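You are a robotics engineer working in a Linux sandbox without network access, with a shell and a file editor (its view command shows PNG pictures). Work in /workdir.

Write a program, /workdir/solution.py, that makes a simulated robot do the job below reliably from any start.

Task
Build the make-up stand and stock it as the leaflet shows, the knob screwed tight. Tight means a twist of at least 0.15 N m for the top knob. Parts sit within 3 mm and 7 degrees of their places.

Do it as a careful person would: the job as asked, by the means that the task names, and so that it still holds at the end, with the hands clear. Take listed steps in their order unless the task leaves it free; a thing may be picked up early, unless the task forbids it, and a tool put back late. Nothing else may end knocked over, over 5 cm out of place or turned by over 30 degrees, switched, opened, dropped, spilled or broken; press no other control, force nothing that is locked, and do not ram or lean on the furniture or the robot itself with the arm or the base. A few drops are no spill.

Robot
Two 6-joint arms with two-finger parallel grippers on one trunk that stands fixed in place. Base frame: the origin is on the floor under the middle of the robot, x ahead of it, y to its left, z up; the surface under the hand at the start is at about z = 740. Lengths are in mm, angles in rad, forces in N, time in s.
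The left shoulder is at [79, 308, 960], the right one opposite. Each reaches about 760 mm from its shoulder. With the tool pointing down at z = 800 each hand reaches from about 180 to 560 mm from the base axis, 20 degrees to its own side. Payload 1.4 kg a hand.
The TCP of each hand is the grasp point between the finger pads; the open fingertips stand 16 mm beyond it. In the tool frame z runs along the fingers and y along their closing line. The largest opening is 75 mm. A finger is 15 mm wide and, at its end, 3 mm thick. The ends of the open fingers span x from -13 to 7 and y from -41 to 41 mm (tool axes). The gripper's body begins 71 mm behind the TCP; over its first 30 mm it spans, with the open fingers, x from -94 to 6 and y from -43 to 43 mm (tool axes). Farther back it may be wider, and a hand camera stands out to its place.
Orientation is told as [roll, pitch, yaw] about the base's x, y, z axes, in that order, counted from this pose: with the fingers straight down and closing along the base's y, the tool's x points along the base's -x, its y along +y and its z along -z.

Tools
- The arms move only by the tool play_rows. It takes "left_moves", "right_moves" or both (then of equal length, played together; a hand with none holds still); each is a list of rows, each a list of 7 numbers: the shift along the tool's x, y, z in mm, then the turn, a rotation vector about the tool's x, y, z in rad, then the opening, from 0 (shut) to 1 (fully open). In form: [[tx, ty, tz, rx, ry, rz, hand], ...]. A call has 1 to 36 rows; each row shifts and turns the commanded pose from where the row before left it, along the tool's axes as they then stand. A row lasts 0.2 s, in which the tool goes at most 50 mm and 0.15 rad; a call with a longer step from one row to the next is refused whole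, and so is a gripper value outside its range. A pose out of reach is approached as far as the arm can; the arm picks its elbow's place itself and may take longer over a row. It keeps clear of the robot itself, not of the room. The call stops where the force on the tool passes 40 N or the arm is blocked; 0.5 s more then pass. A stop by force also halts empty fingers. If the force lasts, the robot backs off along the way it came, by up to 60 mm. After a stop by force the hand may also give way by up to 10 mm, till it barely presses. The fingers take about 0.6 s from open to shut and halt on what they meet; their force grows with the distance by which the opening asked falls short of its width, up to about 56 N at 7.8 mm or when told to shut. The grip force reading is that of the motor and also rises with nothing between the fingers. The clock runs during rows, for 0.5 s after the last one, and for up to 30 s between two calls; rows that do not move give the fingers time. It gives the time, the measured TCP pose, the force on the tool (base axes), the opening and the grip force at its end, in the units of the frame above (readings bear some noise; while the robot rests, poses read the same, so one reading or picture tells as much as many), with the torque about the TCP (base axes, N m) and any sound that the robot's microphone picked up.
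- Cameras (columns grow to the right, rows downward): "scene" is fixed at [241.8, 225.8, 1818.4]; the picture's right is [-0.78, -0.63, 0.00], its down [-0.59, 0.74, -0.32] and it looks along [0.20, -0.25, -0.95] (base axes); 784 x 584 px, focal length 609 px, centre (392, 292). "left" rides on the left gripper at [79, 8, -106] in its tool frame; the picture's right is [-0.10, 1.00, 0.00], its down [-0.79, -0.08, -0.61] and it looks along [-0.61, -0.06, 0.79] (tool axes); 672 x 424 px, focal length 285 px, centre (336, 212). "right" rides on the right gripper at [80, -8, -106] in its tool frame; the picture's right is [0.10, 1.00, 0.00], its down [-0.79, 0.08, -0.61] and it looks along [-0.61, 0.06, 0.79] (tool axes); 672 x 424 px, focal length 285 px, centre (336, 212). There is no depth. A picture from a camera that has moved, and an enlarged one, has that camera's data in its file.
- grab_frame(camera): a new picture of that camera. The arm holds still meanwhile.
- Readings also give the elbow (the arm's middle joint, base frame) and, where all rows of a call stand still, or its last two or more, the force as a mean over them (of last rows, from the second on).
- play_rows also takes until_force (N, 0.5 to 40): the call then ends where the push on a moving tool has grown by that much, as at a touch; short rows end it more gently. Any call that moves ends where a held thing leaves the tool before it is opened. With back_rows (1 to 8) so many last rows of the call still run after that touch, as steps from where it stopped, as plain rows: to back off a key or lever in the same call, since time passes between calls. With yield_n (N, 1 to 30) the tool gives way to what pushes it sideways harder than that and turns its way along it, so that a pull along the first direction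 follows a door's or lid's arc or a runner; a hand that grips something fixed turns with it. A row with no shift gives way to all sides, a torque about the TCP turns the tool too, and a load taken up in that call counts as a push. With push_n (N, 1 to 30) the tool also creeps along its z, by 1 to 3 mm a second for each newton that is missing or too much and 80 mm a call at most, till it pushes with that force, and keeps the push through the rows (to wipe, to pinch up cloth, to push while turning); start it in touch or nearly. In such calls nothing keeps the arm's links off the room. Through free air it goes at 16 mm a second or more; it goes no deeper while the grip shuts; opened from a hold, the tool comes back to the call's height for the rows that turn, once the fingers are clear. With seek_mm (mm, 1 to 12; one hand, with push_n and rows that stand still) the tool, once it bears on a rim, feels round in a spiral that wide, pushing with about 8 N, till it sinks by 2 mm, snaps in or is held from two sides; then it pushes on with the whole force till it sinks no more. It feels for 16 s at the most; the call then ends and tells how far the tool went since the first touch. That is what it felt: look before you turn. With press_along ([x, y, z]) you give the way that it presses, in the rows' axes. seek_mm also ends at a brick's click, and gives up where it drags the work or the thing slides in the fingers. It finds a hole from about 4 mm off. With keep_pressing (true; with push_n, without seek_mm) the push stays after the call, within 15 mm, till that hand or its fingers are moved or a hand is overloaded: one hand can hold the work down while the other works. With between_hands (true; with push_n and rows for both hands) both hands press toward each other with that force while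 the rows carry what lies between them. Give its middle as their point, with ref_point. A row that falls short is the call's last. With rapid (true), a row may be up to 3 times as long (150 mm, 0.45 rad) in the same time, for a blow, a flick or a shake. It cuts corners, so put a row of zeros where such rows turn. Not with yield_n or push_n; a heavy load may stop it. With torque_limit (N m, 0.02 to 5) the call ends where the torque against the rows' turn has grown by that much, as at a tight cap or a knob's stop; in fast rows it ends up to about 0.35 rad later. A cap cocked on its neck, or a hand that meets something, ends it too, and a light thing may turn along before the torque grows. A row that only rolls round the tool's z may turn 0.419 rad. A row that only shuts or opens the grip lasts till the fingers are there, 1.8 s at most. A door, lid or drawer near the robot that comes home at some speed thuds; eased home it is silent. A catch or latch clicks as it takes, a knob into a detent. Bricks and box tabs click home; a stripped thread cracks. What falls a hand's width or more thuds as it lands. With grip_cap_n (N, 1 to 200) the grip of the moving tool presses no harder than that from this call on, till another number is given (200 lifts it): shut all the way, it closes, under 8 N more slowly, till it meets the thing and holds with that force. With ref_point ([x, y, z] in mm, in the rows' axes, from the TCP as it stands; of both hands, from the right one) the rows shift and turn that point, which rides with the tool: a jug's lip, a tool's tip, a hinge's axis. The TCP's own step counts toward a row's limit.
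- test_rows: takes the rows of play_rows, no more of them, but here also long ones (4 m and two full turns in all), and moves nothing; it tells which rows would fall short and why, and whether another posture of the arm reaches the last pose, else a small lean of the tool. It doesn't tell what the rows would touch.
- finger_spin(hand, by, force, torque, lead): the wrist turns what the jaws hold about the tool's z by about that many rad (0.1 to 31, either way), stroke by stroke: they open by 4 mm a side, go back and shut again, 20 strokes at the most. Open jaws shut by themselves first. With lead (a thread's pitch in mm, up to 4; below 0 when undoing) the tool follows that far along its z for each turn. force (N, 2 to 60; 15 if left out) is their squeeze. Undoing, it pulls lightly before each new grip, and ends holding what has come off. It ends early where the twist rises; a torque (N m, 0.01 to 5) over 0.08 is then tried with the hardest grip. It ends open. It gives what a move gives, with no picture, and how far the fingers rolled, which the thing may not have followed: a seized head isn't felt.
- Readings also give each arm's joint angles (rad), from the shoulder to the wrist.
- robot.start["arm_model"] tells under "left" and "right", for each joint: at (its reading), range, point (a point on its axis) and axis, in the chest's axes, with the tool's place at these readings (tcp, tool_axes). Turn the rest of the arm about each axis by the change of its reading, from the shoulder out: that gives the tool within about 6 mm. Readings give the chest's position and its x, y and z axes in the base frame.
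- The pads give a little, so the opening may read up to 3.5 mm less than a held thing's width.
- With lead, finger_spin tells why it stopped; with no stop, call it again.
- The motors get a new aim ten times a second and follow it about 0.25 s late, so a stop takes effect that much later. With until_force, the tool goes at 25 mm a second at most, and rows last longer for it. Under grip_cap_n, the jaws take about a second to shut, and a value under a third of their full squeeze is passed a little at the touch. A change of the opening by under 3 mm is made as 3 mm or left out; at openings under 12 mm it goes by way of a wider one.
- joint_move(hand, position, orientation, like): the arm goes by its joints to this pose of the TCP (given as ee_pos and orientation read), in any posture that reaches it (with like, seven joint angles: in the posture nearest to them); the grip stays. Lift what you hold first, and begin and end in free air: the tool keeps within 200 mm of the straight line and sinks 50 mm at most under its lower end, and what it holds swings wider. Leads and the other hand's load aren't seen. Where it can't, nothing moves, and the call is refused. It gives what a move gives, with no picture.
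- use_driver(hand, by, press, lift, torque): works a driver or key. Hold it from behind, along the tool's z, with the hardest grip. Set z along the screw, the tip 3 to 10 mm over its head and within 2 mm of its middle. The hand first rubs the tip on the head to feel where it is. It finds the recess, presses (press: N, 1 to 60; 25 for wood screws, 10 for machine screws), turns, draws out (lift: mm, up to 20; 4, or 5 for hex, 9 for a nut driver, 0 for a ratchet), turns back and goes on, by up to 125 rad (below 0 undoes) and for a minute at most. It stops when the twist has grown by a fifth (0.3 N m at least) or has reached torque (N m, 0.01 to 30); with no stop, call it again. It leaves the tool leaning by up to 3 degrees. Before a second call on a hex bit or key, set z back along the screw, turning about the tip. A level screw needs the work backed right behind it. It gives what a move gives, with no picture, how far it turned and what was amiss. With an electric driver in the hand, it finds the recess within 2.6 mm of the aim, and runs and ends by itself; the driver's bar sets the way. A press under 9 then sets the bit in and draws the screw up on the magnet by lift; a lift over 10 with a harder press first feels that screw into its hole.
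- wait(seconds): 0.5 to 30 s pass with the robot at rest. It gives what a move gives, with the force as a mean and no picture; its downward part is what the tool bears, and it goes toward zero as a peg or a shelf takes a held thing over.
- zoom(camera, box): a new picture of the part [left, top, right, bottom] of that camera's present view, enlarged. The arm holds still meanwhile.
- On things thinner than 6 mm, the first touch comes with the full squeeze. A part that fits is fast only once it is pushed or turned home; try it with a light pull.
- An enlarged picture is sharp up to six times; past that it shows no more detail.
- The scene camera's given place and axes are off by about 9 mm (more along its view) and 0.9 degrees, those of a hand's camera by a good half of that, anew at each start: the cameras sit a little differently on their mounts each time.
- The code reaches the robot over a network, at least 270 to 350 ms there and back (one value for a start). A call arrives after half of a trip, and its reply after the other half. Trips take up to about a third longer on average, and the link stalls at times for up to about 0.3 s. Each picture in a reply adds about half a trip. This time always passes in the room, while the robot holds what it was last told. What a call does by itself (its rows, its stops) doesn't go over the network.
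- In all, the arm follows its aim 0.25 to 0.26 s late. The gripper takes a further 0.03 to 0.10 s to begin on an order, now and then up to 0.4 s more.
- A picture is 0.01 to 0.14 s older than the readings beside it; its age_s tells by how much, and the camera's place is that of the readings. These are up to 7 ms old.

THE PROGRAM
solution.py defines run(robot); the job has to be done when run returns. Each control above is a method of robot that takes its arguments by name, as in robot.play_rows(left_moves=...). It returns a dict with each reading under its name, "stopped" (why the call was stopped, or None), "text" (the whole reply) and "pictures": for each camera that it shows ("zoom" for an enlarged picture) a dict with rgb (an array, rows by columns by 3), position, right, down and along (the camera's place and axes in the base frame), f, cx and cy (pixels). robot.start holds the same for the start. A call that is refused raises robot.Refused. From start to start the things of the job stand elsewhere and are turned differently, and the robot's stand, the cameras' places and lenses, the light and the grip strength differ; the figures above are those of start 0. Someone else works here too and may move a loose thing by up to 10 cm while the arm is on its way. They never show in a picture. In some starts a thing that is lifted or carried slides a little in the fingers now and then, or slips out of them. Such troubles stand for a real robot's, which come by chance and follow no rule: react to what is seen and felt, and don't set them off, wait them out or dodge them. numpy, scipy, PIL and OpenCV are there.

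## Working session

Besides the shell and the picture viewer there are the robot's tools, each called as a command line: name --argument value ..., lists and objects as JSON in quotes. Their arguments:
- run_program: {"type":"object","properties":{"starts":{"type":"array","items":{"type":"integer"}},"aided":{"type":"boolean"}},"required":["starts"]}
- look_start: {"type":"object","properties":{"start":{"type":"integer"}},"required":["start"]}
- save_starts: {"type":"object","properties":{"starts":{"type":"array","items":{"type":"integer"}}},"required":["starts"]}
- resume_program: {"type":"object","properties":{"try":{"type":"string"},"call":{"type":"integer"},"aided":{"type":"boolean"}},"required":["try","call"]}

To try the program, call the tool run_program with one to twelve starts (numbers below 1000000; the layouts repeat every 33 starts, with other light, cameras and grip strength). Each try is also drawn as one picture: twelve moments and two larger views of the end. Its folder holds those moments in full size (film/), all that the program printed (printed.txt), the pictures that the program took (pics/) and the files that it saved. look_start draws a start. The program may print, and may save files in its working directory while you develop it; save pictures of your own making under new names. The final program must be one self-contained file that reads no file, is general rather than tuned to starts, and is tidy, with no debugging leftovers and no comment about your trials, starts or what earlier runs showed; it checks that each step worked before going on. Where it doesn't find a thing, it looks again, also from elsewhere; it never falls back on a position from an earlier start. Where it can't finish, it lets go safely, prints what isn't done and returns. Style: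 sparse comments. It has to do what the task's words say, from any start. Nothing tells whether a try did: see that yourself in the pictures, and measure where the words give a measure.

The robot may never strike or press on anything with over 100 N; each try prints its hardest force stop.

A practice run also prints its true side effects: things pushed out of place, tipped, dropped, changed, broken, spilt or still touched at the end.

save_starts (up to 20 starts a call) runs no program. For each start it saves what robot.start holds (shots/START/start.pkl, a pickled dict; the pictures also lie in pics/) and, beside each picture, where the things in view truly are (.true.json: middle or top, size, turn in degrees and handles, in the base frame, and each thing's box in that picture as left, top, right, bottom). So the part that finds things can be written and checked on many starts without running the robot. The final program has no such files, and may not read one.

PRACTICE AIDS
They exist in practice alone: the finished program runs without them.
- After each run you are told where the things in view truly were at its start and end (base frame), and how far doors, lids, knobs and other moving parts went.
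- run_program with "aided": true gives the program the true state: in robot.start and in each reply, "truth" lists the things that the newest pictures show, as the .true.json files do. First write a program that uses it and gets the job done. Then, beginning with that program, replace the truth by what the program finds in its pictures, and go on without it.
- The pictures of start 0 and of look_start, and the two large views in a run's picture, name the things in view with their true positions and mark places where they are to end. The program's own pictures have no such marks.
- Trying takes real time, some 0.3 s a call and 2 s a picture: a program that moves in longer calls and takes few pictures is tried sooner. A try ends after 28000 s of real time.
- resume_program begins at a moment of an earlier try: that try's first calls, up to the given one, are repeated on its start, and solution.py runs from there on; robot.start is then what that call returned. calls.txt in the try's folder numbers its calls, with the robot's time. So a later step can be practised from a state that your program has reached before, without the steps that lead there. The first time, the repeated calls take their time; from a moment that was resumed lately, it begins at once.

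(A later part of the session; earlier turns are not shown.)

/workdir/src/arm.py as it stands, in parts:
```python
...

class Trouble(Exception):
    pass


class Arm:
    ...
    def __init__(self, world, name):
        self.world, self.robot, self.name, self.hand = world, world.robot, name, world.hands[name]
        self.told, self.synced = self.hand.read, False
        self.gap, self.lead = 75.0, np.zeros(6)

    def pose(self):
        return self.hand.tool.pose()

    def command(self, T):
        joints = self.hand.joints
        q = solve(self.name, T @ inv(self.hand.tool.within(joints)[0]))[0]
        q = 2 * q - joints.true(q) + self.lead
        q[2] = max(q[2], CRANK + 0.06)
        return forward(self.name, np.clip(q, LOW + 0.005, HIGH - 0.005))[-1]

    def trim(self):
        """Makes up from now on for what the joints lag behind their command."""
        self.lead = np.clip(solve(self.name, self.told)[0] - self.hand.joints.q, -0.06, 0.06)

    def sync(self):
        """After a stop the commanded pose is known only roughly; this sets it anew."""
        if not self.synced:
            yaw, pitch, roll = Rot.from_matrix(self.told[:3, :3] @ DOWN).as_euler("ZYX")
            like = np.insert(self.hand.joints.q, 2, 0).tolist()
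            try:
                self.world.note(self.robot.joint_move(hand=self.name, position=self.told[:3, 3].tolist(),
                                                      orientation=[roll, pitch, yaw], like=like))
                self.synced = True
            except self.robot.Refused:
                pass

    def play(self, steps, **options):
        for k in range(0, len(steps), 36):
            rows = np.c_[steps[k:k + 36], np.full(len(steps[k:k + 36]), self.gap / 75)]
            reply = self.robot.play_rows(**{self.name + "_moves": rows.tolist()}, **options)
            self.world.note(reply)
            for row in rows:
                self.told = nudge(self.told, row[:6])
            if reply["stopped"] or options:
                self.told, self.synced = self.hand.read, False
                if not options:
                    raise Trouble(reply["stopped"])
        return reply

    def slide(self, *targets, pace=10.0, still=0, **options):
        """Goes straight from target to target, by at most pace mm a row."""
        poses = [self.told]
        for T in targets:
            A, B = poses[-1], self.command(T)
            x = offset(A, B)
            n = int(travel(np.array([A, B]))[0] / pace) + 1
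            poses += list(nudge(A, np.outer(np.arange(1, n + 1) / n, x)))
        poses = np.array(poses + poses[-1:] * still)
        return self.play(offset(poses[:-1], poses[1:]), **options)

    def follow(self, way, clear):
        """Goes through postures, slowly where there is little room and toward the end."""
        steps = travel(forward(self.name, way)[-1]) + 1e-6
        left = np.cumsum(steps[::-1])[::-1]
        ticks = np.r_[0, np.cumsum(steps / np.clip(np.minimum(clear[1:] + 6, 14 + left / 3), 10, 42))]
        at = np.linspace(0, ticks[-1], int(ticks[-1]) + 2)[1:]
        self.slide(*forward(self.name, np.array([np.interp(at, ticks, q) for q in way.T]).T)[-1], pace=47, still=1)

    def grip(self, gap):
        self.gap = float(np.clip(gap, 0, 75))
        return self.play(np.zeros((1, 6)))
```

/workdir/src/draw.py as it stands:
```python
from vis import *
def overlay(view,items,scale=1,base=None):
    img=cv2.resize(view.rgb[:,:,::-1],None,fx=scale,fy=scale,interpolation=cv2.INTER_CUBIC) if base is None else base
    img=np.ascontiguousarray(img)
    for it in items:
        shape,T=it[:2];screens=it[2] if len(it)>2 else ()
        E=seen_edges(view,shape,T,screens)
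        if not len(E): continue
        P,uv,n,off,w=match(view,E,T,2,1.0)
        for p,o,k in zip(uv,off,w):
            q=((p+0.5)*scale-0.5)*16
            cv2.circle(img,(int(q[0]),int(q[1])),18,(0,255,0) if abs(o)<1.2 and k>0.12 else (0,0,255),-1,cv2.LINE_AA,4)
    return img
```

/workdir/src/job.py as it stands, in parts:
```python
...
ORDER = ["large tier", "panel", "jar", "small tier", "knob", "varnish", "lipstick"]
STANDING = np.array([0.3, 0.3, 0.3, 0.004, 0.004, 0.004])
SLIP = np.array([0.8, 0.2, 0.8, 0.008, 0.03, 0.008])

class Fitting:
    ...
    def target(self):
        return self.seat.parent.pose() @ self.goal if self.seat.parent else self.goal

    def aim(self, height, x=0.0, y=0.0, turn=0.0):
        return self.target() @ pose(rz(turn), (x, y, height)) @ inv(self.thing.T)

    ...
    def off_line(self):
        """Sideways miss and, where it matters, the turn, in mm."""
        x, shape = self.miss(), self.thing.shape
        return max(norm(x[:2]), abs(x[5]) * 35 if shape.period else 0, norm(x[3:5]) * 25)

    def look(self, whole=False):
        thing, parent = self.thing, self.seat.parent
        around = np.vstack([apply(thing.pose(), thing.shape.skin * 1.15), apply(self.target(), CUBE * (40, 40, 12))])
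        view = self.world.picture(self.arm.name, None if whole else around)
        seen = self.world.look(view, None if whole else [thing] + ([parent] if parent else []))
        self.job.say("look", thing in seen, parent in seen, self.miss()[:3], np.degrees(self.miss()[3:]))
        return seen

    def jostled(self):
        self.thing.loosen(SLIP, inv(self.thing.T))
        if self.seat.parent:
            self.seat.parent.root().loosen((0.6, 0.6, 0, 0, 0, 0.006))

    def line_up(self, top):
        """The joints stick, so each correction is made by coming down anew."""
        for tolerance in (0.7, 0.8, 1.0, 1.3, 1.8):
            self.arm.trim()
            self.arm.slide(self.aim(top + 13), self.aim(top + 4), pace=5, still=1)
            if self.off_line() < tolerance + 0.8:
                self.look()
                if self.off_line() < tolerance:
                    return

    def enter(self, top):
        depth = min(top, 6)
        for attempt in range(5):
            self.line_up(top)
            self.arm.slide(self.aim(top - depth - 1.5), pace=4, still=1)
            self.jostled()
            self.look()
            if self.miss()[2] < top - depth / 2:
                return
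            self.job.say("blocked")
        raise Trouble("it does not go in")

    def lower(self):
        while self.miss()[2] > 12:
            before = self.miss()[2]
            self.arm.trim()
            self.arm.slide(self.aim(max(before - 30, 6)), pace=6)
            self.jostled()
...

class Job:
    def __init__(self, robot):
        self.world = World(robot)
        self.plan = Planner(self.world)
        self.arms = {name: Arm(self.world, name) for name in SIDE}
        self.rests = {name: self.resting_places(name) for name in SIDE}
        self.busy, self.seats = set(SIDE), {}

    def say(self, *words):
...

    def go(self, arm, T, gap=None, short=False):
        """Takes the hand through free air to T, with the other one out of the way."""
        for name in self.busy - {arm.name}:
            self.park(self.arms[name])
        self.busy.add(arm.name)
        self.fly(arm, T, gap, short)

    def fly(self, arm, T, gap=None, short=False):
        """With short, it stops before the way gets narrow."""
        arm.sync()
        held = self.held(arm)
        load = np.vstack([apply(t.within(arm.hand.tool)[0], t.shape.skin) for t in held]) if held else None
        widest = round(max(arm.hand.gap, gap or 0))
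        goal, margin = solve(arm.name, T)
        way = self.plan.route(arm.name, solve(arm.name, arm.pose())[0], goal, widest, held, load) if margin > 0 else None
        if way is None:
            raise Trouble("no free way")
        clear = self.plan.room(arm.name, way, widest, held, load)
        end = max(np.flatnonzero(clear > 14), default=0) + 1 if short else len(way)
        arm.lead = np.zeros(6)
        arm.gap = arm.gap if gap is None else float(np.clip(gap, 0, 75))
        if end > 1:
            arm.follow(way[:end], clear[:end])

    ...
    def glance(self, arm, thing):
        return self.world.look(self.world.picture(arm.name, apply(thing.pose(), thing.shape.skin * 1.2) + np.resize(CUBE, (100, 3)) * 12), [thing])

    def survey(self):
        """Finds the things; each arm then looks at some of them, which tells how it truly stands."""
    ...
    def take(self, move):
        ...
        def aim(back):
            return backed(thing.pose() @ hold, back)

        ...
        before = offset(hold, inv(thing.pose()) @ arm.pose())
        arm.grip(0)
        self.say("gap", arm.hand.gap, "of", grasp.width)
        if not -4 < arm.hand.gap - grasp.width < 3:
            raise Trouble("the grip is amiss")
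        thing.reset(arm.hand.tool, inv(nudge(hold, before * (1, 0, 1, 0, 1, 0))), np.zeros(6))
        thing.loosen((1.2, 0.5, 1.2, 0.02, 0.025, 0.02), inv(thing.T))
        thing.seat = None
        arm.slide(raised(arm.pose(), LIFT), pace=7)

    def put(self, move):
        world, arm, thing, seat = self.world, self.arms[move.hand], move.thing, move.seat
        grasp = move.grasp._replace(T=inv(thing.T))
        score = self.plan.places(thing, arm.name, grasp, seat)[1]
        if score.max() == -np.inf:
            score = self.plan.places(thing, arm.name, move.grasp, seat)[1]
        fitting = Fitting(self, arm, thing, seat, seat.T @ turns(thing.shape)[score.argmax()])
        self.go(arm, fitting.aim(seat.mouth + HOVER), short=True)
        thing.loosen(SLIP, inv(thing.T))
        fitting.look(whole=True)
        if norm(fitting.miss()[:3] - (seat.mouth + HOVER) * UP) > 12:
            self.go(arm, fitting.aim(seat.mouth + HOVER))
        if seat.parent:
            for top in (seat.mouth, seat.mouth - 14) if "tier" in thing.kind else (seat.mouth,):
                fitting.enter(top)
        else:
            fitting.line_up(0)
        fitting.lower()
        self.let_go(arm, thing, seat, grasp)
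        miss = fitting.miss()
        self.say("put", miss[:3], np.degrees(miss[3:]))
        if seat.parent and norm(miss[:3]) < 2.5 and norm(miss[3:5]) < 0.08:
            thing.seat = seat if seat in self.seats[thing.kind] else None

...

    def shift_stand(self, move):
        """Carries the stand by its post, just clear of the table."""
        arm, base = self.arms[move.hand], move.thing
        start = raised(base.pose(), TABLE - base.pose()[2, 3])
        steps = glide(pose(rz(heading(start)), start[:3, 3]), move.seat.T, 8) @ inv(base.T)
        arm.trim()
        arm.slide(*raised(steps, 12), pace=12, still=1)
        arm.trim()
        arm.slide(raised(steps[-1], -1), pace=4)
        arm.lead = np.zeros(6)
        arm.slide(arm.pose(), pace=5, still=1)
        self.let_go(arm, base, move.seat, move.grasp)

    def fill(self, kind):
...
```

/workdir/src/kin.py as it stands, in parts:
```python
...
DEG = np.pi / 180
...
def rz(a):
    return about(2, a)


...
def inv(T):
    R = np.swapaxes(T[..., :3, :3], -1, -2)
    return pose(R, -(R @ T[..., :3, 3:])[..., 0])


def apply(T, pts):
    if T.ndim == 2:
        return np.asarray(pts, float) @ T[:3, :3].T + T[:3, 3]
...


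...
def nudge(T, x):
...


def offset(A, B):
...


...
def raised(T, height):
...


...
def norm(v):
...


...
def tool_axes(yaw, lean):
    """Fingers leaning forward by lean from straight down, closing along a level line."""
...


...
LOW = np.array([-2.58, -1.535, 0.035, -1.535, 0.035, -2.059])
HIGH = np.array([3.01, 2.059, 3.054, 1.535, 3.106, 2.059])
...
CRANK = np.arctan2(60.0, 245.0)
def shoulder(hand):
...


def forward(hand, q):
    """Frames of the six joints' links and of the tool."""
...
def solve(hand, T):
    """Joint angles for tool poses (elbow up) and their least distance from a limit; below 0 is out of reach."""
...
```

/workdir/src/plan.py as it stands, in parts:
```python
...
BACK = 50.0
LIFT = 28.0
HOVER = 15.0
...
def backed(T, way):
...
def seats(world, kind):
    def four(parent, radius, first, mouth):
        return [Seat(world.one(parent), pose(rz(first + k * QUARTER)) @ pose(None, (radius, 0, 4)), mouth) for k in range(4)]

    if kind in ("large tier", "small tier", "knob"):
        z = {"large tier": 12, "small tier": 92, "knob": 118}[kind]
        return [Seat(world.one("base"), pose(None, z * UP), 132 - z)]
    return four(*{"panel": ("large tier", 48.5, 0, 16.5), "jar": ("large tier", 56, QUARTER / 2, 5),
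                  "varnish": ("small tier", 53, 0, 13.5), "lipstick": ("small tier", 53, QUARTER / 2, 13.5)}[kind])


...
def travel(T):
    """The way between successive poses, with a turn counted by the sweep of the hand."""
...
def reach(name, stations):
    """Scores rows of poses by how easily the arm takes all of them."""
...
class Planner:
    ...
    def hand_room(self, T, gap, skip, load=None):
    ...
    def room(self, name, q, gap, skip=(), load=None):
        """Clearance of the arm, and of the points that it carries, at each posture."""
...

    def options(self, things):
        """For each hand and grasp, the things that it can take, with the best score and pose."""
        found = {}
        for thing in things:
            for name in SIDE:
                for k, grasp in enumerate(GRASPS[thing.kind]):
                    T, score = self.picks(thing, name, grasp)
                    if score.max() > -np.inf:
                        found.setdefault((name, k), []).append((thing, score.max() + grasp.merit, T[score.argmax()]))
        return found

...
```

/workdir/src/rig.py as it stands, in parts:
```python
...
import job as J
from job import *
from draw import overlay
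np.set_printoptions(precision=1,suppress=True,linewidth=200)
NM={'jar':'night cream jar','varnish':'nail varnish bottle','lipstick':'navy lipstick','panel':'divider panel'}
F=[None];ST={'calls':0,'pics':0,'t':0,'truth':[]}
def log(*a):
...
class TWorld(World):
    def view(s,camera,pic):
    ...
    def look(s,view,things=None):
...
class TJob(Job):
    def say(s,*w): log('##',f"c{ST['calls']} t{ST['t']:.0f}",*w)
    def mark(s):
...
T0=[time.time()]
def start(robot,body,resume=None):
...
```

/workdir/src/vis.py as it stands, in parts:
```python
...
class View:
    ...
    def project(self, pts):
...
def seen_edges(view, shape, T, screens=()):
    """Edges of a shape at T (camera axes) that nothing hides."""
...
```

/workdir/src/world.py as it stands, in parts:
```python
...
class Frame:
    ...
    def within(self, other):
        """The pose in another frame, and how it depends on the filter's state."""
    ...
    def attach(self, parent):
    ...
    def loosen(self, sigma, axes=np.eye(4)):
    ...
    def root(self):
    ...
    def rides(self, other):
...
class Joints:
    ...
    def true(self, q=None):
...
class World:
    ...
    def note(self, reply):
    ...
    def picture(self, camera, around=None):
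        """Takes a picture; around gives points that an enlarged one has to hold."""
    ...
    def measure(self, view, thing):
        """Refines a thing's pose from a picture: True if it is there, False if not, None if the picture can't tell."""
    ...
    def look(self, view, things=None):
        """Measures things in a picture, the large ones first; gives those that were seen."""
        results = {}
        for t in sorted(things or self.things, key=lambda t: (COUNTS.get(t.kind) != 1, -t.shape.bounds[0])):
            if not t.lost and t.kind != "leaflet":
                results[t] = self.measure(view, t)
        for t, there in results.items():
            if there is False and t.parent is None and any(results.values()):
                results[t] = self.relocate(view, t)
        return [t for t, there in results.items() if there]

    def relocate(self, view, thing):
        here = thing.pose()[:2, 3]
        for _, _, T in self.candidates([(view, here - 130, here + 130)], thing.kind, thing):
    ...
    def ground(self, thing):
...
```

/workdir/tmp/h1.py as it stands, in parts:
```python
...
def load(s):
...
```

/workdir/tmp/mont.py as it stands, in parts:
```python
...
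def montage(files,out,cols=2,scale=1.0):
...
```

```bash
cd /workdir; grep -E '^(==|left|right)' runs/012_start0/log.txt
```

```text
left 560 28 margin 0.19 dq/10mm [ 0.   0.4 -3.1  2.6  0.   0. ]
== a rms [0.55, 0.9, 2.48] lag [-0.0, -0.09, 0.39, -0.76, 0.17, 0.09] sd [0.06, 0.3, 0.39, 0.28, 0.12, 0.23] creep 0.35
== b rms [0.39, 1.04, 2.71] lag [0.03, -0.32, 0.35, -0.78, 0.01, -0.41] sd [0.06, 0.31, 0.53, 0.35, 0.05, 0.08] creep 0.11
== c rms [0.74, 0.75, 0.59] lag [-0.0, -0.67, 0.59, -0.91, -0.53, -0.53] sd [0.06, 0.3, 0.6, 0.39, 0.15, 0.14] creep 0.00
== d rms [1.63, 1.01, 2.83] lag [-0.04, -0.42, 0.3, -0.68, -0.65, -0.49] sd [0.04, 0.16, 0.49, 0.28, 0.11, 0.12] creep 0.56
left 480 28 margin 0.56 dq/10mm [ 0.  -0.3 -1.9  2.1  0.   0. ]
== a rms [0.49, 0.93, 1.48] lag [0.06, -0.12, 0.41, -0.75, 0.04, -0.3] sd [0.07, 0.11, 0.2, 0.19, 0.21, 0.22] creep 0.12
== b rms [0.39, 0.81, 1.12] lag [0.14, -0.32, 0.87, -0.94, -0.41, 0.13] sd [0.05, 0.11, 0.31, 0.28, 0.08, 0.17] creep 0.02
== c rms [0.62, 0.87, 0.29] lag [0.03, -0.09, 0.75, -0.81, -0.58, -0.47] sd [0.11, 0.21, 0.32, 0.2, 0.13, 0.16] creep 0.05
== d rms [0.57, 0.6, 0.71] lag [0.01, -0.28, 0.88, -0.9, -0.64, -0.57] sd [0.05, 0.15, 0.23, 0.14, 0.13, 0.06] creep 0.03
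right 500 46 margin 1.17 dq/10mm [ 0.  -0.8 -1.2  2.1  0.   0. ]
== a rms [0.83, 0.77, 0.77] lag [-0.02, 0.19, 0.11, -0.57, 0.15, -0.02] sd [0.08, 0.03, 0.09, 0.32, 0.09, 0.29] creep 0.17
== b rms [0.4, 0.68, 0.5] lag [-0.07, 0.31, -0.1, -0.53, -0.2, 0.24] sd [0.06, 0.09, 0.11, 0.18, 0.07, 0.07] creep 0.03
== c rms [0.63, 0.58, 1.43] lag [-0.18, 0.32, -0.18, -0.47, -0.46, -0.51] sd [0.07, 0.1, 0.15, 0.31, 0.15, 0.11] creep 0.00
== d rms [0.47, 0.56, 0.9] lag [-0.2, 0.53, -0.46, -0.38, -0.48, -0.52] sd [0.07, 0.06, 0.1, 0.16, 0.11, 0.08] creep 0.08
left [0. 0. 0. 0. 0. 0. 0. 0. 0.] [0. 0. 0.]
right [0. 0. 0. 0. 0. 0. 0. 0. 0.] [0. 0. 0.]
```

```bash
cd /workdir; grep -E 'play' runs/012_start0/log.txt | sed -n '3,34p' | sed -E 's/ +/ /g' | cut -c1-75
```

```text
 c5 t11 play l n5 [539.4 24.3 890.8] F [ 7. -5.4 1.4] gap 30.2 0.2 
 c7 t15 play l n7 [546.7 20. 903.8] F [ 0.7 -1. 2. ] gap 30.2 0.1 
 c9 t18 play l n5 [546.9 19. 900.8] F [0.6 0.1 2.6] gap 30.2 0.0 
 c11 t21 play l n5 [543.2 20.2 895.8] F [-3.5 2.1 -1.5] gap 30.2 0.1 
 c13 t25 play l n6 [543.3 21.6 899.6] F [ 5.2 -3.5 2.6] gap 30.2 0.1 
 c15 t28 play l n5 [545.2 19.2 902.7] F [ 2.2 -1.5 2. ] gap 30.2 0.0 
 c17 t31 play l n5 [543.3 20.5 898.9] F [ 4.6 -2.3 1.8] gap 30.2 0.1 
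 c19 t34 play l n6 [544.2 19.3 903. ] F [ 4.2 -2.9 2.6] gap 30.2 0.1 
 c21 t38 play l n8 [546.8 20.8 900.5] F [ 0.6 -0.7 1.5] gap 30.2 0.0 
 c23 t42 play l n9 [543.8 20.5 897.5] F [10.2 -7. 1.6] gap 30.2 0.1 
 c25 t46 play l n9 [544.6 17.4 901.4] F [ 9.6 -6.2 1.1] gap 30.2 0.1 
 c27 t50 play l n8 [546.9 19.1 904.9] F [ 4.1 -1.7 2.2] gap 30.2 0.0 
 c29 t54 play l n8 [543. 20.9 897.2] F [ 1.9 -1.6 -0.3] gap 30.2 0.1 
 c31 t58 play l n9 [543.3 20.9 899.9] F [ 4.5 -3.3 -0.1] gap 30.2 0.1 
 c33 t62 play l n9 [545.9 18.5 905.3] F [ 5.6 -3.4 2.7] gap 30.2 0.0 
 c35 t66 play l n8 [545.2 19.8 901.6] F [ 3.5 -2.5 1.8] gap 30.2 0.0 
 c37 t70 play l n9 [544.4 23. 897.4] F [10.3 -6.2 1.7] gap 30.2 0.0 
 c39 t74 play l n9 [545. 19.3 900.1] F [ 2.2 -2.2 -0.9] gap 30.2 0.0 
 c41 t78 play l n9 [544.1 17.2 902.2] F [11.2 -7. 2.2] gap 30.2 0.1 
 c43 t82 play l n9 [547.5 21.9 899.8] F [-2.4 1.1 -1.5] gap 30.2 0.0 
 c45 t86 play l n9 [543. 18.1 900.5] F [ 7.3 -5.6 1.4] gap 30.2 0.1 
 c47 t90 play l n9 [545.5 22.3 898.5] F [ 6. -3.9 -0.6] gap 30.2 0.0 
 c49 t94 play l n9 [543.8 19.4 901.5] F [ 2.2 -2.3 -0.2] gap 30.2 0.2 
 c51 t98 play l n9 [546.7 18.7 900.2] F [11.2 -6.5 1.1] gap 30.2 0.0 
 c53 t101 play l n5 [546.9 19.6 900.1] F [ 9.9 -7.8 2.4] gap 30.2 0.0 
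 c55 t104 play l n5 [542.9 20.9 902. ] F [10.7 -6.6 1.7] gap 30.2 0.1 
 c57 t107 play l n5 [546.3 22. 901.3] F [ 5.4 -3.2 -0.2] gap 30.2 0.0 
 c59 t110 play l n5 [543.7 20.7 897.9] F [10.2 -6.5 1.6] gap 30.2 0.1 
 c61 t114 play l n5 [546.4 18.9 901. ] F [11. -6.6 1.1] gap 30.2 0.0 
 c63 t117 play l n5 [543.4 19.4 899.9] F [10.5 -8.1 1.9] gap 30.2 0.0 
 c65 t120 play l n5 [546.9 18. 901.9] F [-4.4 2.1 -1.7] gap 30.2 0.0 
 c67 t123 play l n5 [540. 20.7 894.5] F [ 6.1 -4. -1. ] gap 30.2 0.1 
```

```bash
cd /workdir/src; python - <<'E'
s=open('arm.py').read()
a=s.index('    def command(');b=s.index('    def sync(')
s=s[:a]+'''    def reading(self, T):
        """What the joints read when the fingers truly stand at T."""
        joints = self.hand.joints
        q = solve(self.name, T @ inv(self.hand.tool.within(joints)[0]))[0]
        return 2 * q - joints.true(q)

    def command(self, q):
        q = np.clip(q + self.lead + FRICTION * self.ways, LOW + 0.005, HIGH - 0.005)
        q[2] = max(q[2], CRANK + 0.06)
        return forward(self.name, q)[-1]

    def trim(self, share=1.0):
        """Makes up from now on for what the joints lag behind their command, besides friction."""
        lag = solve(self.name, self.told)[0] - self.hand.joints.q - FRICTION * self.ways
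        self.lead = self.lead + share * (np.clip(lag, -0.06, 0.06) - self.lead)

'''+s[b:]
s=s.replace('''        self.gap, self.lead = 75.0, np.zeros(6)''','''        self.gap, self.lead, self.ways = 75.0, np.zeros(6), np.zeros(6)''')
a=s.index('        poses = [self.told]');b=s.index('        poses = np.array(poses + ')
s=s[:a]+'''        stations, q = [], self.hand.joints.q
        for k, T in enumerate(targets):
            goal, before = self.reading(T), self.ways
            self.ways = np.where(np.abs(goal - q) > 0.3 * DEG, np.sign(goal - q), before)
            if (FRICTION * (self.ways - before)).any() and (k == 0 or pace < 20):
                stations.append(self.command(q))
            stations.append(self.command(goal))
            q = goal
        poses = [self.told]
        for B in stations:
            A = poses[-1]
            n = int(travel(np.array([A, B]))[0] / pace) + 1
            poses += list(nudge(A, np.outer(np.arange(1, n + 1) / n, offset(A, B))))
'''+s[b:]
s=s.replace('''class Trouble''','''FRICTION = np.array([0, 0.35, 0.5, 0.7, 0, 0]) * DEG


class Trouble''',1).replace("import *\n\n\nFRICTION","import *\n\nFRICTION")
open('arm.py','w').write(s)
E
cat > ../solution.py <<'E'
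import sys;sys.path.insert(0,'/workdir/src')
from rig import *
def body(j):
    rng=np.random.default_rng(1);D=[]
    for name,r,az,yaw,lean in(('left',560,-30,-30,28),('left',480,-35,15,28),('right',500,25,25,46)):
        arm=j.arms[name];T0=pose(tool_axes(yaw*DEG,lean*DEG),shoulder(name)+rz(az*DEG)@(r,0,-60))
        j.go(arm,raised(T0,10),30);log(name,r,lean)
        for scheme,fr in (('none',[0,0,0,0,0,0]),('pitch',[0,.35,.5,.7,0,0]),('all',[.1,.35,.5,.7,.5,.45])):
            FRICTION[:]=np.array(fr)*DEG;E=[];U=[];L=[]
            for k in range(8):
                T=pose(None,rng.uniform(-1,1,3))@T0;arm.trim(1 if k<2 else .5)
                arm.slide(raised(T,9),pace=5,still=0);U.append(rz(-az*DEG)@(arm.pose()-raised(T,9))[:3,3]);u=solve(name,arm.told)[0]-arm.hand.joints.q
                arm.slide(T,pace=5,still=2)
                E.append(rz(-az*DEG)@(arm.pose()-T)[:3,3]);L.append((u,solve(name,arm.told)[0]-arm.hand.joints.q))
            E,U,L=np.array(E)[2:],np.array(U)[2:],np.degrees(L)[2:]
            log('==',scheme,'rms',np.sqrt((E**2).mean(0)).round(2).tolist(),'up',U.mean(0).round(1).tolist(),'lagup',L[:,0,1:4].mean(0).round(2).tolist(),'lagdown',L[:,1,1:4].mean(0).round(2).tolist(),'sd',L[:,1].std(0).round(2).tolist())
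def run(robot): start(robot,body)
E
cd ../tmp; OMP_NUM_THREADS=1 python fake.py 0 | tail -3
```

```text
missing ['leaflet', 'large tier', 'rack', 'small tier', 'base', 'lipstick', 'varnish', 'jar', 'knob'] seated 0 real 1 151 0
```

run_program --starts '[6]'

```text
start 6: the program ran to its end; ended at 278 s after 151 calls; force stops 0; side effects: none; picture: runs/013_start6/film.png
truly, at the start (base frame, mm): large tier middle [470.0, 310.0, 750.0], turned -87.0 degrees; small tier middle [480.0, -85.0, 753.0], turned -79.0 degrees; divider panel middle [368.0, 451.0, 786.0], turned -68.0 degrees; night cream jar middle [304.0, 449.0, 759.0], turned -62.0 degrees; nail varnish bottle middle [573.0, 134.0, 774.0], turned 74.0 degrees; navy lipstick middle [550.0, 55.0, 776.0], turned -134.0 degrees; divider panel middle [404.0, 465.0, 786.0], turned -68.0 degrees; night cream jar middle [633.0, 479.0, 759.0], turned -90.0 degrees; nail varnish bottle middle [286.0, -201.0, 774.0], turned -147.0 degrees; navy lipstick middle [298.0, -253.0, 776.0], turned 112.0 degrees; divider panel middle [439.0, 480.0, 786.0], turned -68.0 degrees; night cream jar middle [289.0, 189.0, 759.0], turned 97.0 degrees; nail varnish bottle middle [313.0, -81.0, 774.0], turned -168.0 degrees; navy lipstick middle [431.0, -358.0, 776.0], turned 19.0 degrees; divider panel middle [474.0, 494.0, 786.0], turned -68.0 degrees; night cream jar middle [325.0, 24.0, 759.0], turned -63.0 degrees
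truly, at the end (base frame, mm): large tier middle [470.0, 310.0, 750.0], turned -87.0 degrees; small tier middle [480.0, -85.0, 753.0], turned -79.0 degrees; divider panel middle [368.0, 451.0, 786.0], turned -68.0 degrees; night cream jar middle [304.0, 449.0, 759.0], turned -62.0 degrees; nail varnish bottle middle [573.0, 134.0, 774.0], turned 74.0 degrees; navy lipstick middle [550.0, 55.0, 776.0], turned -134.0 degrees; divider panel middle [404.0, 465.0, 786.0], turned -68.0 degrees; night cream jar middle [633.0, 479.0, 759.0], turned -90.0 degrees; nail varnish bottle middle [286.0, -201.0, 774.0], turned -147.0 degrees; navy lipstick middle [298.0, -253.0, 776.0], turned 112.0 degrees; divider panel middle [439.0, 480.0, 786.0], turned -68.0 degrees; night cream jar middle [289.0, 189.0, 759.0], turned 97.0 degrees; nail varnish bottle middle [313.0, -81.0, 774.0], turned -168.0 degrees; navy lipstick middle [431.0, -358.0, 776.0], turned 19.0 degrees; divider panel middle [474.0, 494.0, 786.0], turned -68.0 degrees; night cream jar middle [325.0, 24.0, 759.0], turned -63.0 degrees
missing ['leaflet', 'large tier', 'rack', 'small tier', 'base', 'lipstick', 'varnish', 'jar', 'knob'] seated 0 real 220 151 0
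```

```bash
cd /workdir; grep -E '^(==|left|right)' runs/013_start6/log.txt; cat > tmp/i2.py <<'E'
import sys;sys.path.insert(0,'/workdir/src');sys.path.insert(0,'/workdir/tmp')
from rig import *
from mont import montage
def snap(run,n):
    w,cam,pic,white,grey=pickle.load(open(f'/workdir/runs/{run}/snap/{n:03d}.pkl','rb'))
    class L: pass
    for k in w.lenses: w.lenses[k]=L();w.lenses[k].white=white;w.lenses[k].grey=grey;w.lenses[k].f=609 if k=='scene' else 285
    for t in w.things: t.shape=SHAPES[t.kind]
    w.__class__=World;v=w.view(cam,pic);v.grey=grey
    return w,v
def crop(v,T,lines,half=70,k=4):
    im=np.ascontiguousarray(cv2.resize(v.rgb[:,:,::-1],None,fx=k,fy=k,interpolation=cv2.INTER_CUBIC));al=[]
    for pts,c in lines:
        uv=(v.project(apply(T,pts))+.5)*k-.5;al.append(uv);cv2.polylines(im,[np.int32(uv*16)],True,c,1,cv2.LINE_AA,4)
    c=np.vstack(al).mean(0).astype(int);h=half*k
    return cv2.copyMakeBorder(im,h,h,h,h,0)[c[1]:c[1]+2*h,c[0]:c[0]+2*h]
def ring(r,z): return rz(np.arange(40)*np.pi/20)[:,:,0]*r+z*UP
def sq(h,z): return np.array([(h,h,z),(h,-h,z),(-h,-h,z),(-h,h,z)],float)
if __name__=='__main__':
    ims=[]
    for n in(24,28,34):
        w,v=snap('011_start0',n);t=w.one('large tier');w.measure(v,t);T=t.within(v.eye)[0]
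        ims.append(crop(v,T,[(sq(6,104),(0,255,0)),(sq(6,106),(255,0,0)),(ring(4,118),(0,255,0)),(ring(4,120),(255,0,0))],70 if n>24 else 35,4 if n>24 else 8))
    montage(ims,'a.png',3)
E
cd tmp; rm -f a.png; python i2.py
```

```text
left 560 28
== none rms [0.66, 0.49, 1.93] up [4.6, 0.3, 2.9] lagup [0.17, -0.53, 1.08] lagdown [-0.28, 0.25, -0.55] sd [0.04, 0.14, 0.29, 0.15, 0.04, 0.16]
== pitch rms [1.66, 0.42, 2.95] up [2.1, 0.2, 6.8] lagup [-0.08, 0.13, 0.81] lagdown [-0.48, 0.29, -0.33] sd [0.04, 0.24, 0.22, 0.35, 0.05, 0.04]
== all rms [2.08, 0.27, 2.89] up [2.0, 0.5, 5.1] lagup [-0.58, 1.09, 0.15] lagdown [-0.76, 0.78, -0.52] sd [0.03, 0.22, 0.39, 0.38, 0.03, 0.07]
left 480 28
== none rms [0.35, 0.5, 1.65] up [3.3, -0.1, -1.6] lagup [-0.4, 0.24, 0.59] lagdown [-0.32, 0.67, -0.66] sd [0.03, 0.09, 0.13, 0.12, 0.12, 0.15]
== pitch rms [0.46, 0.62, 1.47] up [2.6, -0.2, 4.8] lagup [-0.57, 0.34, 0.49] lagdown [-0.25, 0.34, -0.53] sd [0.06, 0.21, 0.12, 0.11, 0.07, 0.13]
== all rms [1.27, 0.42, 1.7] up [2.3, 0.1, 5.5] lagup [-0.43, 0.48, 0.38] lagdown [-0.19, 0.43, -0.43] sd [0.04, 0.2, 0.22, 0.08, 0.05, 0.08]
right 500 46
== none rms [0.47, 0.69, 0.53] up [2.4, -0.6, -3.6] lagup [-0.38, -0.26, 0.86] lagdown [0.18, 0.03, -0.45] sd [0.06, 0.1, 0.13, 0.17, 0.13, 0.07]
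== pitch rms [0.34, 0.61, 0.62] up [3.8, 0.2, 6.4] lagup [-0.35, -0.38, 1.06] lagdown [0.25, -0.3, -0.01] sd [0.05, 0.07, 0.11, 0.11, 0.06, 0.13]
== all rms [0.65, 0.72, 0.68] up [3.8, 0.5, 6.8] lagup [-0.34, -0.38, 1.03] lagdown [0.28, -0.46, 0.11] sd [0.09, 0.07, 0.27, 0.3, 0.15, 0.13]
left [0. 0. 0. 0. 0. 0. 0. 0. 0.] [0. 0. 0.]
right [0. 0. 0. 0. 0. 0. 0. 0. 0.] [0. 0. 0.]
```

View /workdir/tmp/a.png

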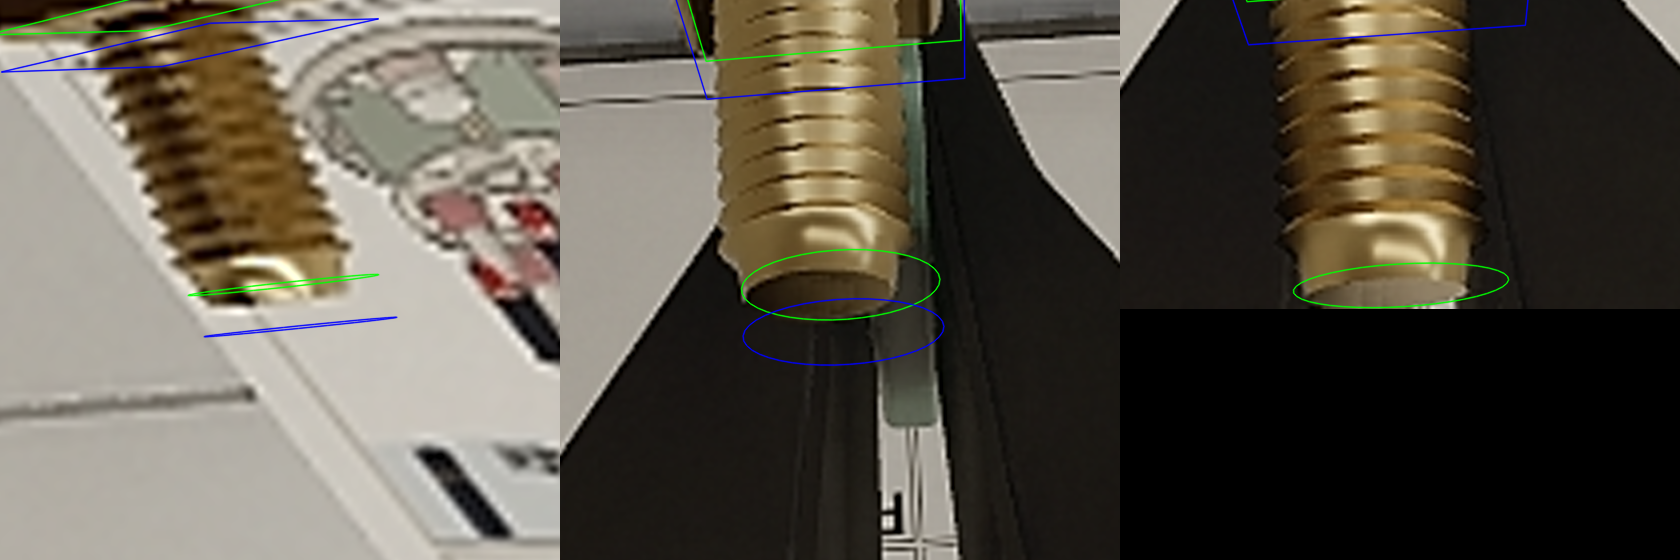

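```bash
cd /workdir/src
python - <<'E'
s=open('arm.py').read()
s=s.replace('''FRICTION = np.array([0, 0.35, 0.5, 0.7, 0, 0]) * DEG
''','''WRIST_FRICTION = 0.7 * DEG
''')
s=s.replace("self.gap, self.lead, self.ways = 75.0, np.zeros(6), np.zeros(6)","self.gap, self.lead, self.push = 75.0, np.zeros(6), 0.0")
a=s.index('    def command(');b=s.index('    def sync(')
s=s[:a]+'''    def command(self, T):
        q = np.clip(self.reading(T) + self.lead, LOW + 0.005, HIGH - 0.005)
        q[2] = max(q[2], CRANK + 0.06)
        return forward(self.name, q)[-1]

    def trim(self, share=1.0):
        """Makes up from now on for what the joints lag behind their command."""
        lag = solve(self.name, self.told)[0] - self.hand.joints.q
        self.lead = self.lead + share * (np.clip(lag, -0.07, 0.07) - self.lead)

'''+s[b:]
a=s.index('        stations, q = []');b=s.index('        poses = np.array(poses + ')
s=s[:a]+'''        poses = [self.told]
        for T in targets:
            A, B = poses[-1], self.command(T)
            n = int(travel(np.array([A, B]))[0] / pace) + 1
            poses += list(nudge(A, np.outer(np.arange(1, n + 1) / n, offset(A, B))))
'''+s[b:]
s=s.replace('''    def follow(''','''    def withdraw(self, T, pace):
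        """Goes back the way it came; the wrist sticks most, so it gets a head start."""
        self.lead[3] = WRIST_FRICTION * np.clip((self.reading(T)[3] - self.hand.joints.q[3]) / (2 * DEG), -1, 1)
        self.slide(self.pose(), T, pace=pace)

    def follow(''')
s=s.replace('''            self.world.note(reply)
            for row''','''            self.world.note(reply)
            self.push = reply[self.name + "_ft_force"][2]
            for row''')
open('arm.py','w').write(s)

s=open('plan.py').read()
s=s.replace('{"large tier": 12, "small tier": 92, "knob": 118}','{"large tier": 14, "small tier": 94, "knob": 120}')
s=s.replace('''    def options(self, things):''','''    def opening(self, T, thing, grasp):
        """How far the fingers can open to let go at T."""
        stations = backed(T, np.array([0, 14, 30.0]))
        gaps = [min(round(grasp.width + k * grasp.spare), 75) for k in (1, 1.5, 2, 3)]
        return max(gaps, key=lambda gap: min((gap - grasp.width) / 2, self.hand_room(stations, gap, [thing]).min() + 1.5))

    def options(self, things):''')
open('plan.py','w').write(s)

s=open('job.py').read()
a=s.index('    def look(self, whole');b=s.index('class Job')
s=s[:a]+'''    def look(self, whole=False):
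        thing, parent = self.thing, self.seat.parent
        around = np.vstack([apply(thing.pose(), thing.shape.skin * 1.15), apply(self.target(), CUBE * (40, 40, 12))])
        view = self.world.picture(self.arm.name, None if whole else around)
        near = [t for t in self.world.things if parent and t.rides(parent.root()) and t.shape.rough]
        seen = self.world.look(view, None if whole else [thing] + near)
        self.job.say("look", thing in seen, any(t in seen for t in near), self.miss()[:3], np.degrees(self.miss()[3:]))
        return seen

    def jostled(self):
        self.thing.loosen(SLIP, inv(self.thing.T))
        if self.seat.parent:
            self.seat.parent.root().loosen(NUDGED)

    def line_up(self, top):
        """The joints stick, so each correction is made by coming down anew."""
        for k, tolerance in enumerate((0.8, 0.8, 0.8, 0.9, 1.0, 1.2, 1.5, 2.0)):
            self.arm.trim(1.0 if k < 2 else 0.55)
            self.arm.slide(self.aim(top + 14), self.aim(top + 5), pace=5, still=2)
            if self.off_line() < tolerance + 0.7 or k == 1:
                self.look()
                if self.off_line() < tolerance and self.miss()[2] > top + 1:
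                    return

    def sink(self, height, free):
        """Goes down till the thing is below a height; False if it is held up."""
        goal = height - 3 - np.clip(self.miss()[2] - self.last, -3, 3)
        for extra in (0, 3.5):
            self.arm.slide(self.aim(goal - extra), pace=4, still=1)
            self.jostled()
            self.look()
            if self.miss()[2] < height:
                return True
            if self.arm.push > free + 4:
                break
        return False

    def stir(self, height):
        """Feels about for the opening in widening circles."""
        a = np.linspace(0, 5 * np.pi, 26)
        turn = 3 * DEG * np.sin(1.7 * a) * bool(self.thing.shape.period)
        self.arm.slide(*(self.aim(height, r * np.cos(b), r * np.sin(b), t) for r, b, t in zip(1.5 + a / 5, a, turn)),
                       self.aim(height), pace=14)

    def enter(self, top):
        for attempt in range(5):
            self.line_up(top)
            self.last, free, past = top + 5, self.arm.push, max(top - 5, 2)
            if self.sink(past, free):
                return
            self.job.say("blocked")
            if attempt:
                self.stir(top - 4)
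                self.jostled()
                self.look()
                if self.miss()[2] < top - 3 and self.sink(past, free):
                    return
            self.arm.lead = self.arm.lead.copy()
            self.arm.slide(self.aim(top + 14), self.aim(top + 7), pace=5, still=1)
        raise Trouble("it does not go in")

    def lower(self):
        free, step = self.arm.push, 10
        while self.miss()[2] > 13:
            height = max(self.miss()[2] - step, 7)
            self.arm.slide(self.aim(height), pace=6)
            if step < 20 or self.arm.push > free + 3:
                self.jostled()
                self.look()
            if self.miss()[2] > height + 5 or self.arm.push > free + 9:
                raise Trouble("it sticks")
            step = min(2 * step, 24)
        for height in (-1.5, -4):
            if self.miss()[2] > 1 and self.arm.push < free + 5:
                self.arm.slide(self.aim(height), pace=4, still=1)


'''+s[b:]
s=s.replace("            self.arm.lead = self.arm.lead.copy()\n","")
s=s.replace('STANDING = np.array([0.3, 0.3, 0.3, 0.004, 0.004, 0.004])\n','NUDGED = np.array([0.6, 0.6, 0, 0, 0, 0.006])\n')
s=s.replace("        arm.slide(raised(arm.pose(), LIFT), pace=7)\n","""        arm.withdraw(raised(arm.pose(), LIFT), 7)
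        if thing.kind != "base":
            self.glance(arm, thing)
""")
s=s.replace('''            arm.trim()
            arm.slide(aim(11), aim(0), pace=6, still=1)''','''            arm.trim(0.8)
            arm.slide(aim(11), aim(0), pace=6, still=2)''')
a=s.index('        self.go(arm, fitting.aim(seat.mouth + HOVER), short=True)');b=s.index('    def shift_stand')
s=s[:a]+'''        if thing.kind == "large tier" and seat.parent:
            self.peek(arm, fitting)
        self.go(arm, fitting.aim(seat.mouth + HOVER), short=True)
        thing.loosen(SLIP, inv(thing.T))
        fitting.look(whole=True)
        if norm(fitting.miss()[:3] - (seat.mouth + HOVER) * UP) > 12:
            self.go(arm, fitting.aim(seat.mouth + HOVER))
        if thing.kind == "knob" and seat.parent:
            return self.screw(arm, fitting, grasp)
        if seat.parent:
            for top in (seat.mouth, seat.mouth - 15) if "tier" in thing.kind else (seat.mouth,):
                fitting.enter(top)
        else:
            fitting.line_up(0)
        fitting.lower()
        self.let_go(arm, thing, seat, grasp)
        miss = fitting.miss()
        self.say("put", miss[:3], np.degrees(miss[3:]))
        if seat.parent and norm(miss[:3]) < 3 and norm(miss[3:5]) < 0.1:
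            thing.seat = seat if seat in self.seats[thing.kind] else None

    def peek(self, arm, fitting):
        """The large tier will hide the base, so the camera first looks past its rim."""
        base, hover = fitting.seat.parent, fitting.aim(fitting.seat.mouth + HOVER + 15)
        held, best = self.held(arm), []
        for T in pose(None, rz(np.arange(12) * np.pi / 6) @ (115, 0, 0)) @ hover:
            (q, margin), V = solve(arm.name, T), inv(T @ arm.hand.eye.T)
            if margin > 0.05 and self.plan.room(arm.name, q[None], 4, held, self.load(arm))[0] > 20:
                edges = seen_edges(self.world.lenses[arm.name], base.shape, V @ base.pose(), [(held[0].shape, V @ T @ held[0].T, 3)])
                best.append((len(edges) - norm(T[:3, 3] - arm.pose()[:3, 3]) / 5, T))
        if best:
            self.go(arm, max(best, key=lambda b: b[0])[1])
            fitting.look(whole=True)

    def let_go(self, arm, thing, seat, grasp):
        thing.attach(seat.parent)
        arm.grip(self.plan.opening(arm.pose(), thing, grasp))
        arm.withdraw(backed(arm.pose(), BACK), 9)
        thing.loosen((1, 1, 1.2, 0.02, 0.02, 0.02))
        if seat.parent:
            thing.root().loosen(2 * NUDGED)
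        else:
            self.world.ground(thing)
        self.world.look(self.world.picture(arm.name), [t for t in self.world.things if t.rides(thing.root())])

    def screw(self, arm, fitting, grasp):
        world, knob, seat = self.world, fitting.thing, fitting.seat
        fitting.line_up(seat.mouth)
        for h in (-3, -6):
            arm.slide(fitting.aim(seat.mouth + h), pace=3, still=2)
            fitting.jostled()
            fitting.look()
        self.fitting, self.grasp = fitting, grasp
        self.mark()
        raise Trouble("knob")

'''+s[b:]
s=s.replace('''        load = np.vstack([apply(t.within(arm.hand.tool)[0], t.shape.skin) for t in held]) if held else None
''','''        load = self.load(arm)
''')
s=s.replace('''    def go(self''','''    def load(self, arm):
        return np.vstack([np.zeros((0, 3))] + [apply(t.within(arm.hand.tool)[0], t.shape.skin) for t in self.held(arm)])

    def go(self''')
open('job.py','w').write(s)
s=open('world.py').read()
s=s.replace('''            if there is False and t.parent is None and any(results.values()):
                results[t] = self.relocate(view, t)
''','''            if there is False and t.parent is None and any(results.values()):
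                results[t] = self.relocate(view, t)
            elif there is False and t.parent and not isinstance(t.parent, Thing):
                t.loosen((3, 1, 3, 0.05, 0.15, 0.05), inv(t.T))
                results[t] = self.measure(view, t)
''')
open('world.py','w').write(s)
E
cat > ../solution.py <<'E'
import sys;sys.path.insert(0,'/workdir/src')
from rig import *
def body(j):
    j.survey()
    for k in ORDER[:5]: j.fill(k)
def run(robot): start(robot,body)
E
python -m pyflakes job.py arm.py 2>/dev/null | grep -v 'may be undefined\|unable to detect' | head; python -c "import rig"
```

```text
(no output)
```

run_program --starts '[6,8]'

```text
start 6: the program ran to its end; ended at 101 s after 47 calls; force stops 0; side effects: mo low is still touched; mo low does not stay where it was left; picture: runs/014_start6/film.png
truly, at the start (base frame, mm): large tier middle [470.0, 310.0, 750.0], turned -87.0 degrees; small tier middle [480.0, -85.0, 753.0], turned -79.0 degrees; divider panel middle [368.0, 451.0, 786.0], turned -68.0 degrees; night cream jar middle [304.0, 449.0, 759.0], turned -62.0 degrees; nail varnish bottle middle [573.0, 134.0, 774.0], turned 74.0 degrees; navy lipstick middle [550.0, 55.0, 776.0], turned -134.0 degrees; divider panel middle [404.0, 465.0, 786.0], turned -68.0 degrees; night cream jar middle [633.0, 479.0, 759.0], turned -90.0 degrees; nail varnish bottle middle [286.0, -201.0, 774.0], turned -147.0 degrees; navy lipstick middle [298.0, -253.0, 776.0], turned 112.0 degrees; divider panel middle [439.0, 480.0, 786.0], turned -68.0 degrees; night cream jar middle [289.0, 189.0, 759.0], turned 97.0 degrees; nail varnish bottle middle [313.0, -81.0, 774.0], turned -168.0 degrees; navy lipstick middle [431.0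, -358.0, 776.0], turned 19.0 degrees; divider panel middle [474.0, 494.0, 786.0], turned -68.0 degrees; night cream jar middle [325.0, 24.0, 759.0], turned -63.0 degrees
truly, at the end (base frame, mm): large tier middle [440.0, 100.0, 844.0], turned -91.0 degrees; small tier middle [480.0, -85.0, 753.0], turned -79.0 degrees; divider panel middle [368.0, 451.0, 786.0], turned -68.0 degrees; night cream jar middle [304.0, 449.0, 759.0], turned -62.0 degrees; nail varnish bottle middle [573.0, 134.0, 774.0], turned 74.0 degrees; navy lipstick middle [550.0, 55.0, 776.0], turned -134.0 degrees; divider panel middle [404.0, 465.0, 786.0], turned -68.0 degrees; night cream jar middle [633.0, 479.0, 759.0], turned -90.0 degrees; nail varnish bottle middle [286.0, -201.0, 774.0], turned -147.0 degrees; navy lipstick middle [298.0, -253.0, 776.0], turned 112.0 degrees; divider panel middle [439.0, 480.0, 786.0], turned -68.0 degrees; night cream jar middle [289.0, 189.0, 759.0], turned 97.0 degrees; nail varnish bottle middle [313.0, -81.0, 774.0], turned -168.0 degrees; navy lipstick middle [431.0, -358.0, 776.0], turned 19.0 degrees; divider panel middle [474.0, 494.0, 786.0], turned -68.0 degrees; night cream jar middle [325.0, 24.0, 759.0], turned -63.0 degrees
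ng.kind == "base" else self.put)(move)
    ~~~~~~~~~~~~~~~~~~~~~~~~~~~~~~~~~~~~~~~~~~~~~~~~~~~~~~~~~~~~~^^^^^^
  File "/workdir/src/job.py", line 253, in put
    fitting.lower()
    ~~~~~~~~~~~~~^^
  File "/workdir/src/job.py", line 97, in lower
    raise Trouble("it sticks")
arm.Trouble: it sticks

missing [] seated 0 real 146 47 23

start 8: the program ran to its end; ended at 245 s after 130 calls; force stops 0; side effects: mo divider0 is still touched; picture: runs/014_start8/film.png
truly, at the start (base frame, mm): large tier middle [481.0, 228.0, 750.0], turned -87.0 degrees; small tier middle [414.0, -126.0, 753.0], turned -179.0 degrees; divider panel middle [418.0, 425.0, 786.0], turned -60.0 degrees; night cream jar middle [313.0, 436.0, 759.0], turned 61.0 degrees; nail varnish bottle middle [270.0, -229.0, 774.0], turned -148.0 degrees; navy lipstick middle [490.0, -356.0, 776.0], turned -28.0 degrees; divider panel middle [451.0, 445.0, 786.0], turned -60.0 degrees; night cream jar middle [286.0, 344.0, 759.0], turned -147.0 degrees; nail varnish bottle middle [429.0, -320.0, 774.0], turned -173.0 degrees; navy lipstick middle [582.0, -284.0, 776.0], turned 42.0 degrees; divider panel middle [484.0, 464.0, 786.0], turned -60.0 degrees; night cream jar middle [590.0, -31.0, 759.0], turned 42.0 degrees; nail varnish bottle middle [466.0, -266.0, 774.0], turned 58.0 degrees; navy lipstick middle [642.0, -196.0, 776.0], turned 24.0 degrees; divider panel middle [517.0, 483.0, 786.0], turned -60.0 degrees; night cream jar middle [292.0, -112.0, 759.0], turned -62.0 degrees
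truly, at the end (base frame, mm): large tier middle [440.0, 50.0, 764.0], turned -94.0 degrees; small tier middle [414.0, -126.0, 753.0], turned -179.0 degrees; divider panel middle [410.0, 422.0, 809.0], turned -61.0 degrees; night cream jar middle [313.0, 436.0, 759.0], turned 61.0 degrees; nail varnish bottle middle [270.0, -229.0, 774.0], turned -148.0 degrees; navy lipstick middle [490.0, -356.0, 776.0], turned -28.0 degrees; divider panel middle [444.0, 99.0, 796.0], turned -94.0 degrees; night cream jar middle [286.0, 344.0, 759.0], turned -147.0 degrees; nail varnish bottle middle [429.0, -320.0, 774.0], turned -173.0 degrees; navy lipstick middle [582.0, -284.0, 776.0], turned 42.0 degrees; divider panel middle [391.0, 54.0, 796.0], turned -4.0 degrees; night cream jar middle [590.0, -31.0, 759.0], turned 42.0 degrees; nail varnish bottle middle [466.0, -266.0, 774.0], turned 58.0 degrees; navy lipstick middle [642.0, -196.0, 776.0], turned 24.0 degrees; divider panel middle [489.0, 46.0, 796.0], turned -4.0 degrees; night cream jar middle [292.0, -112.0, 759.0], turned -62.0 degrees
 HOVER), short=True)
    ~~~~~~~^^^^^^^^^^^^^^^^^^^^^^^^^^^^^^^^^^^^^^^^^^^^^^^^^^
  File "/workdir/src/job.py", line 140, in go
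    self.fly(arm, T, gap, short)
    ~~~~~~~~^^^^^^^^^^^^^^^^^^^^
  File "/workdir/src/job.py", line 151, in fly
    raise Trouble("no free way")
arm.Trouble: no free way

missing [] seated 4 real 329 130 52
```

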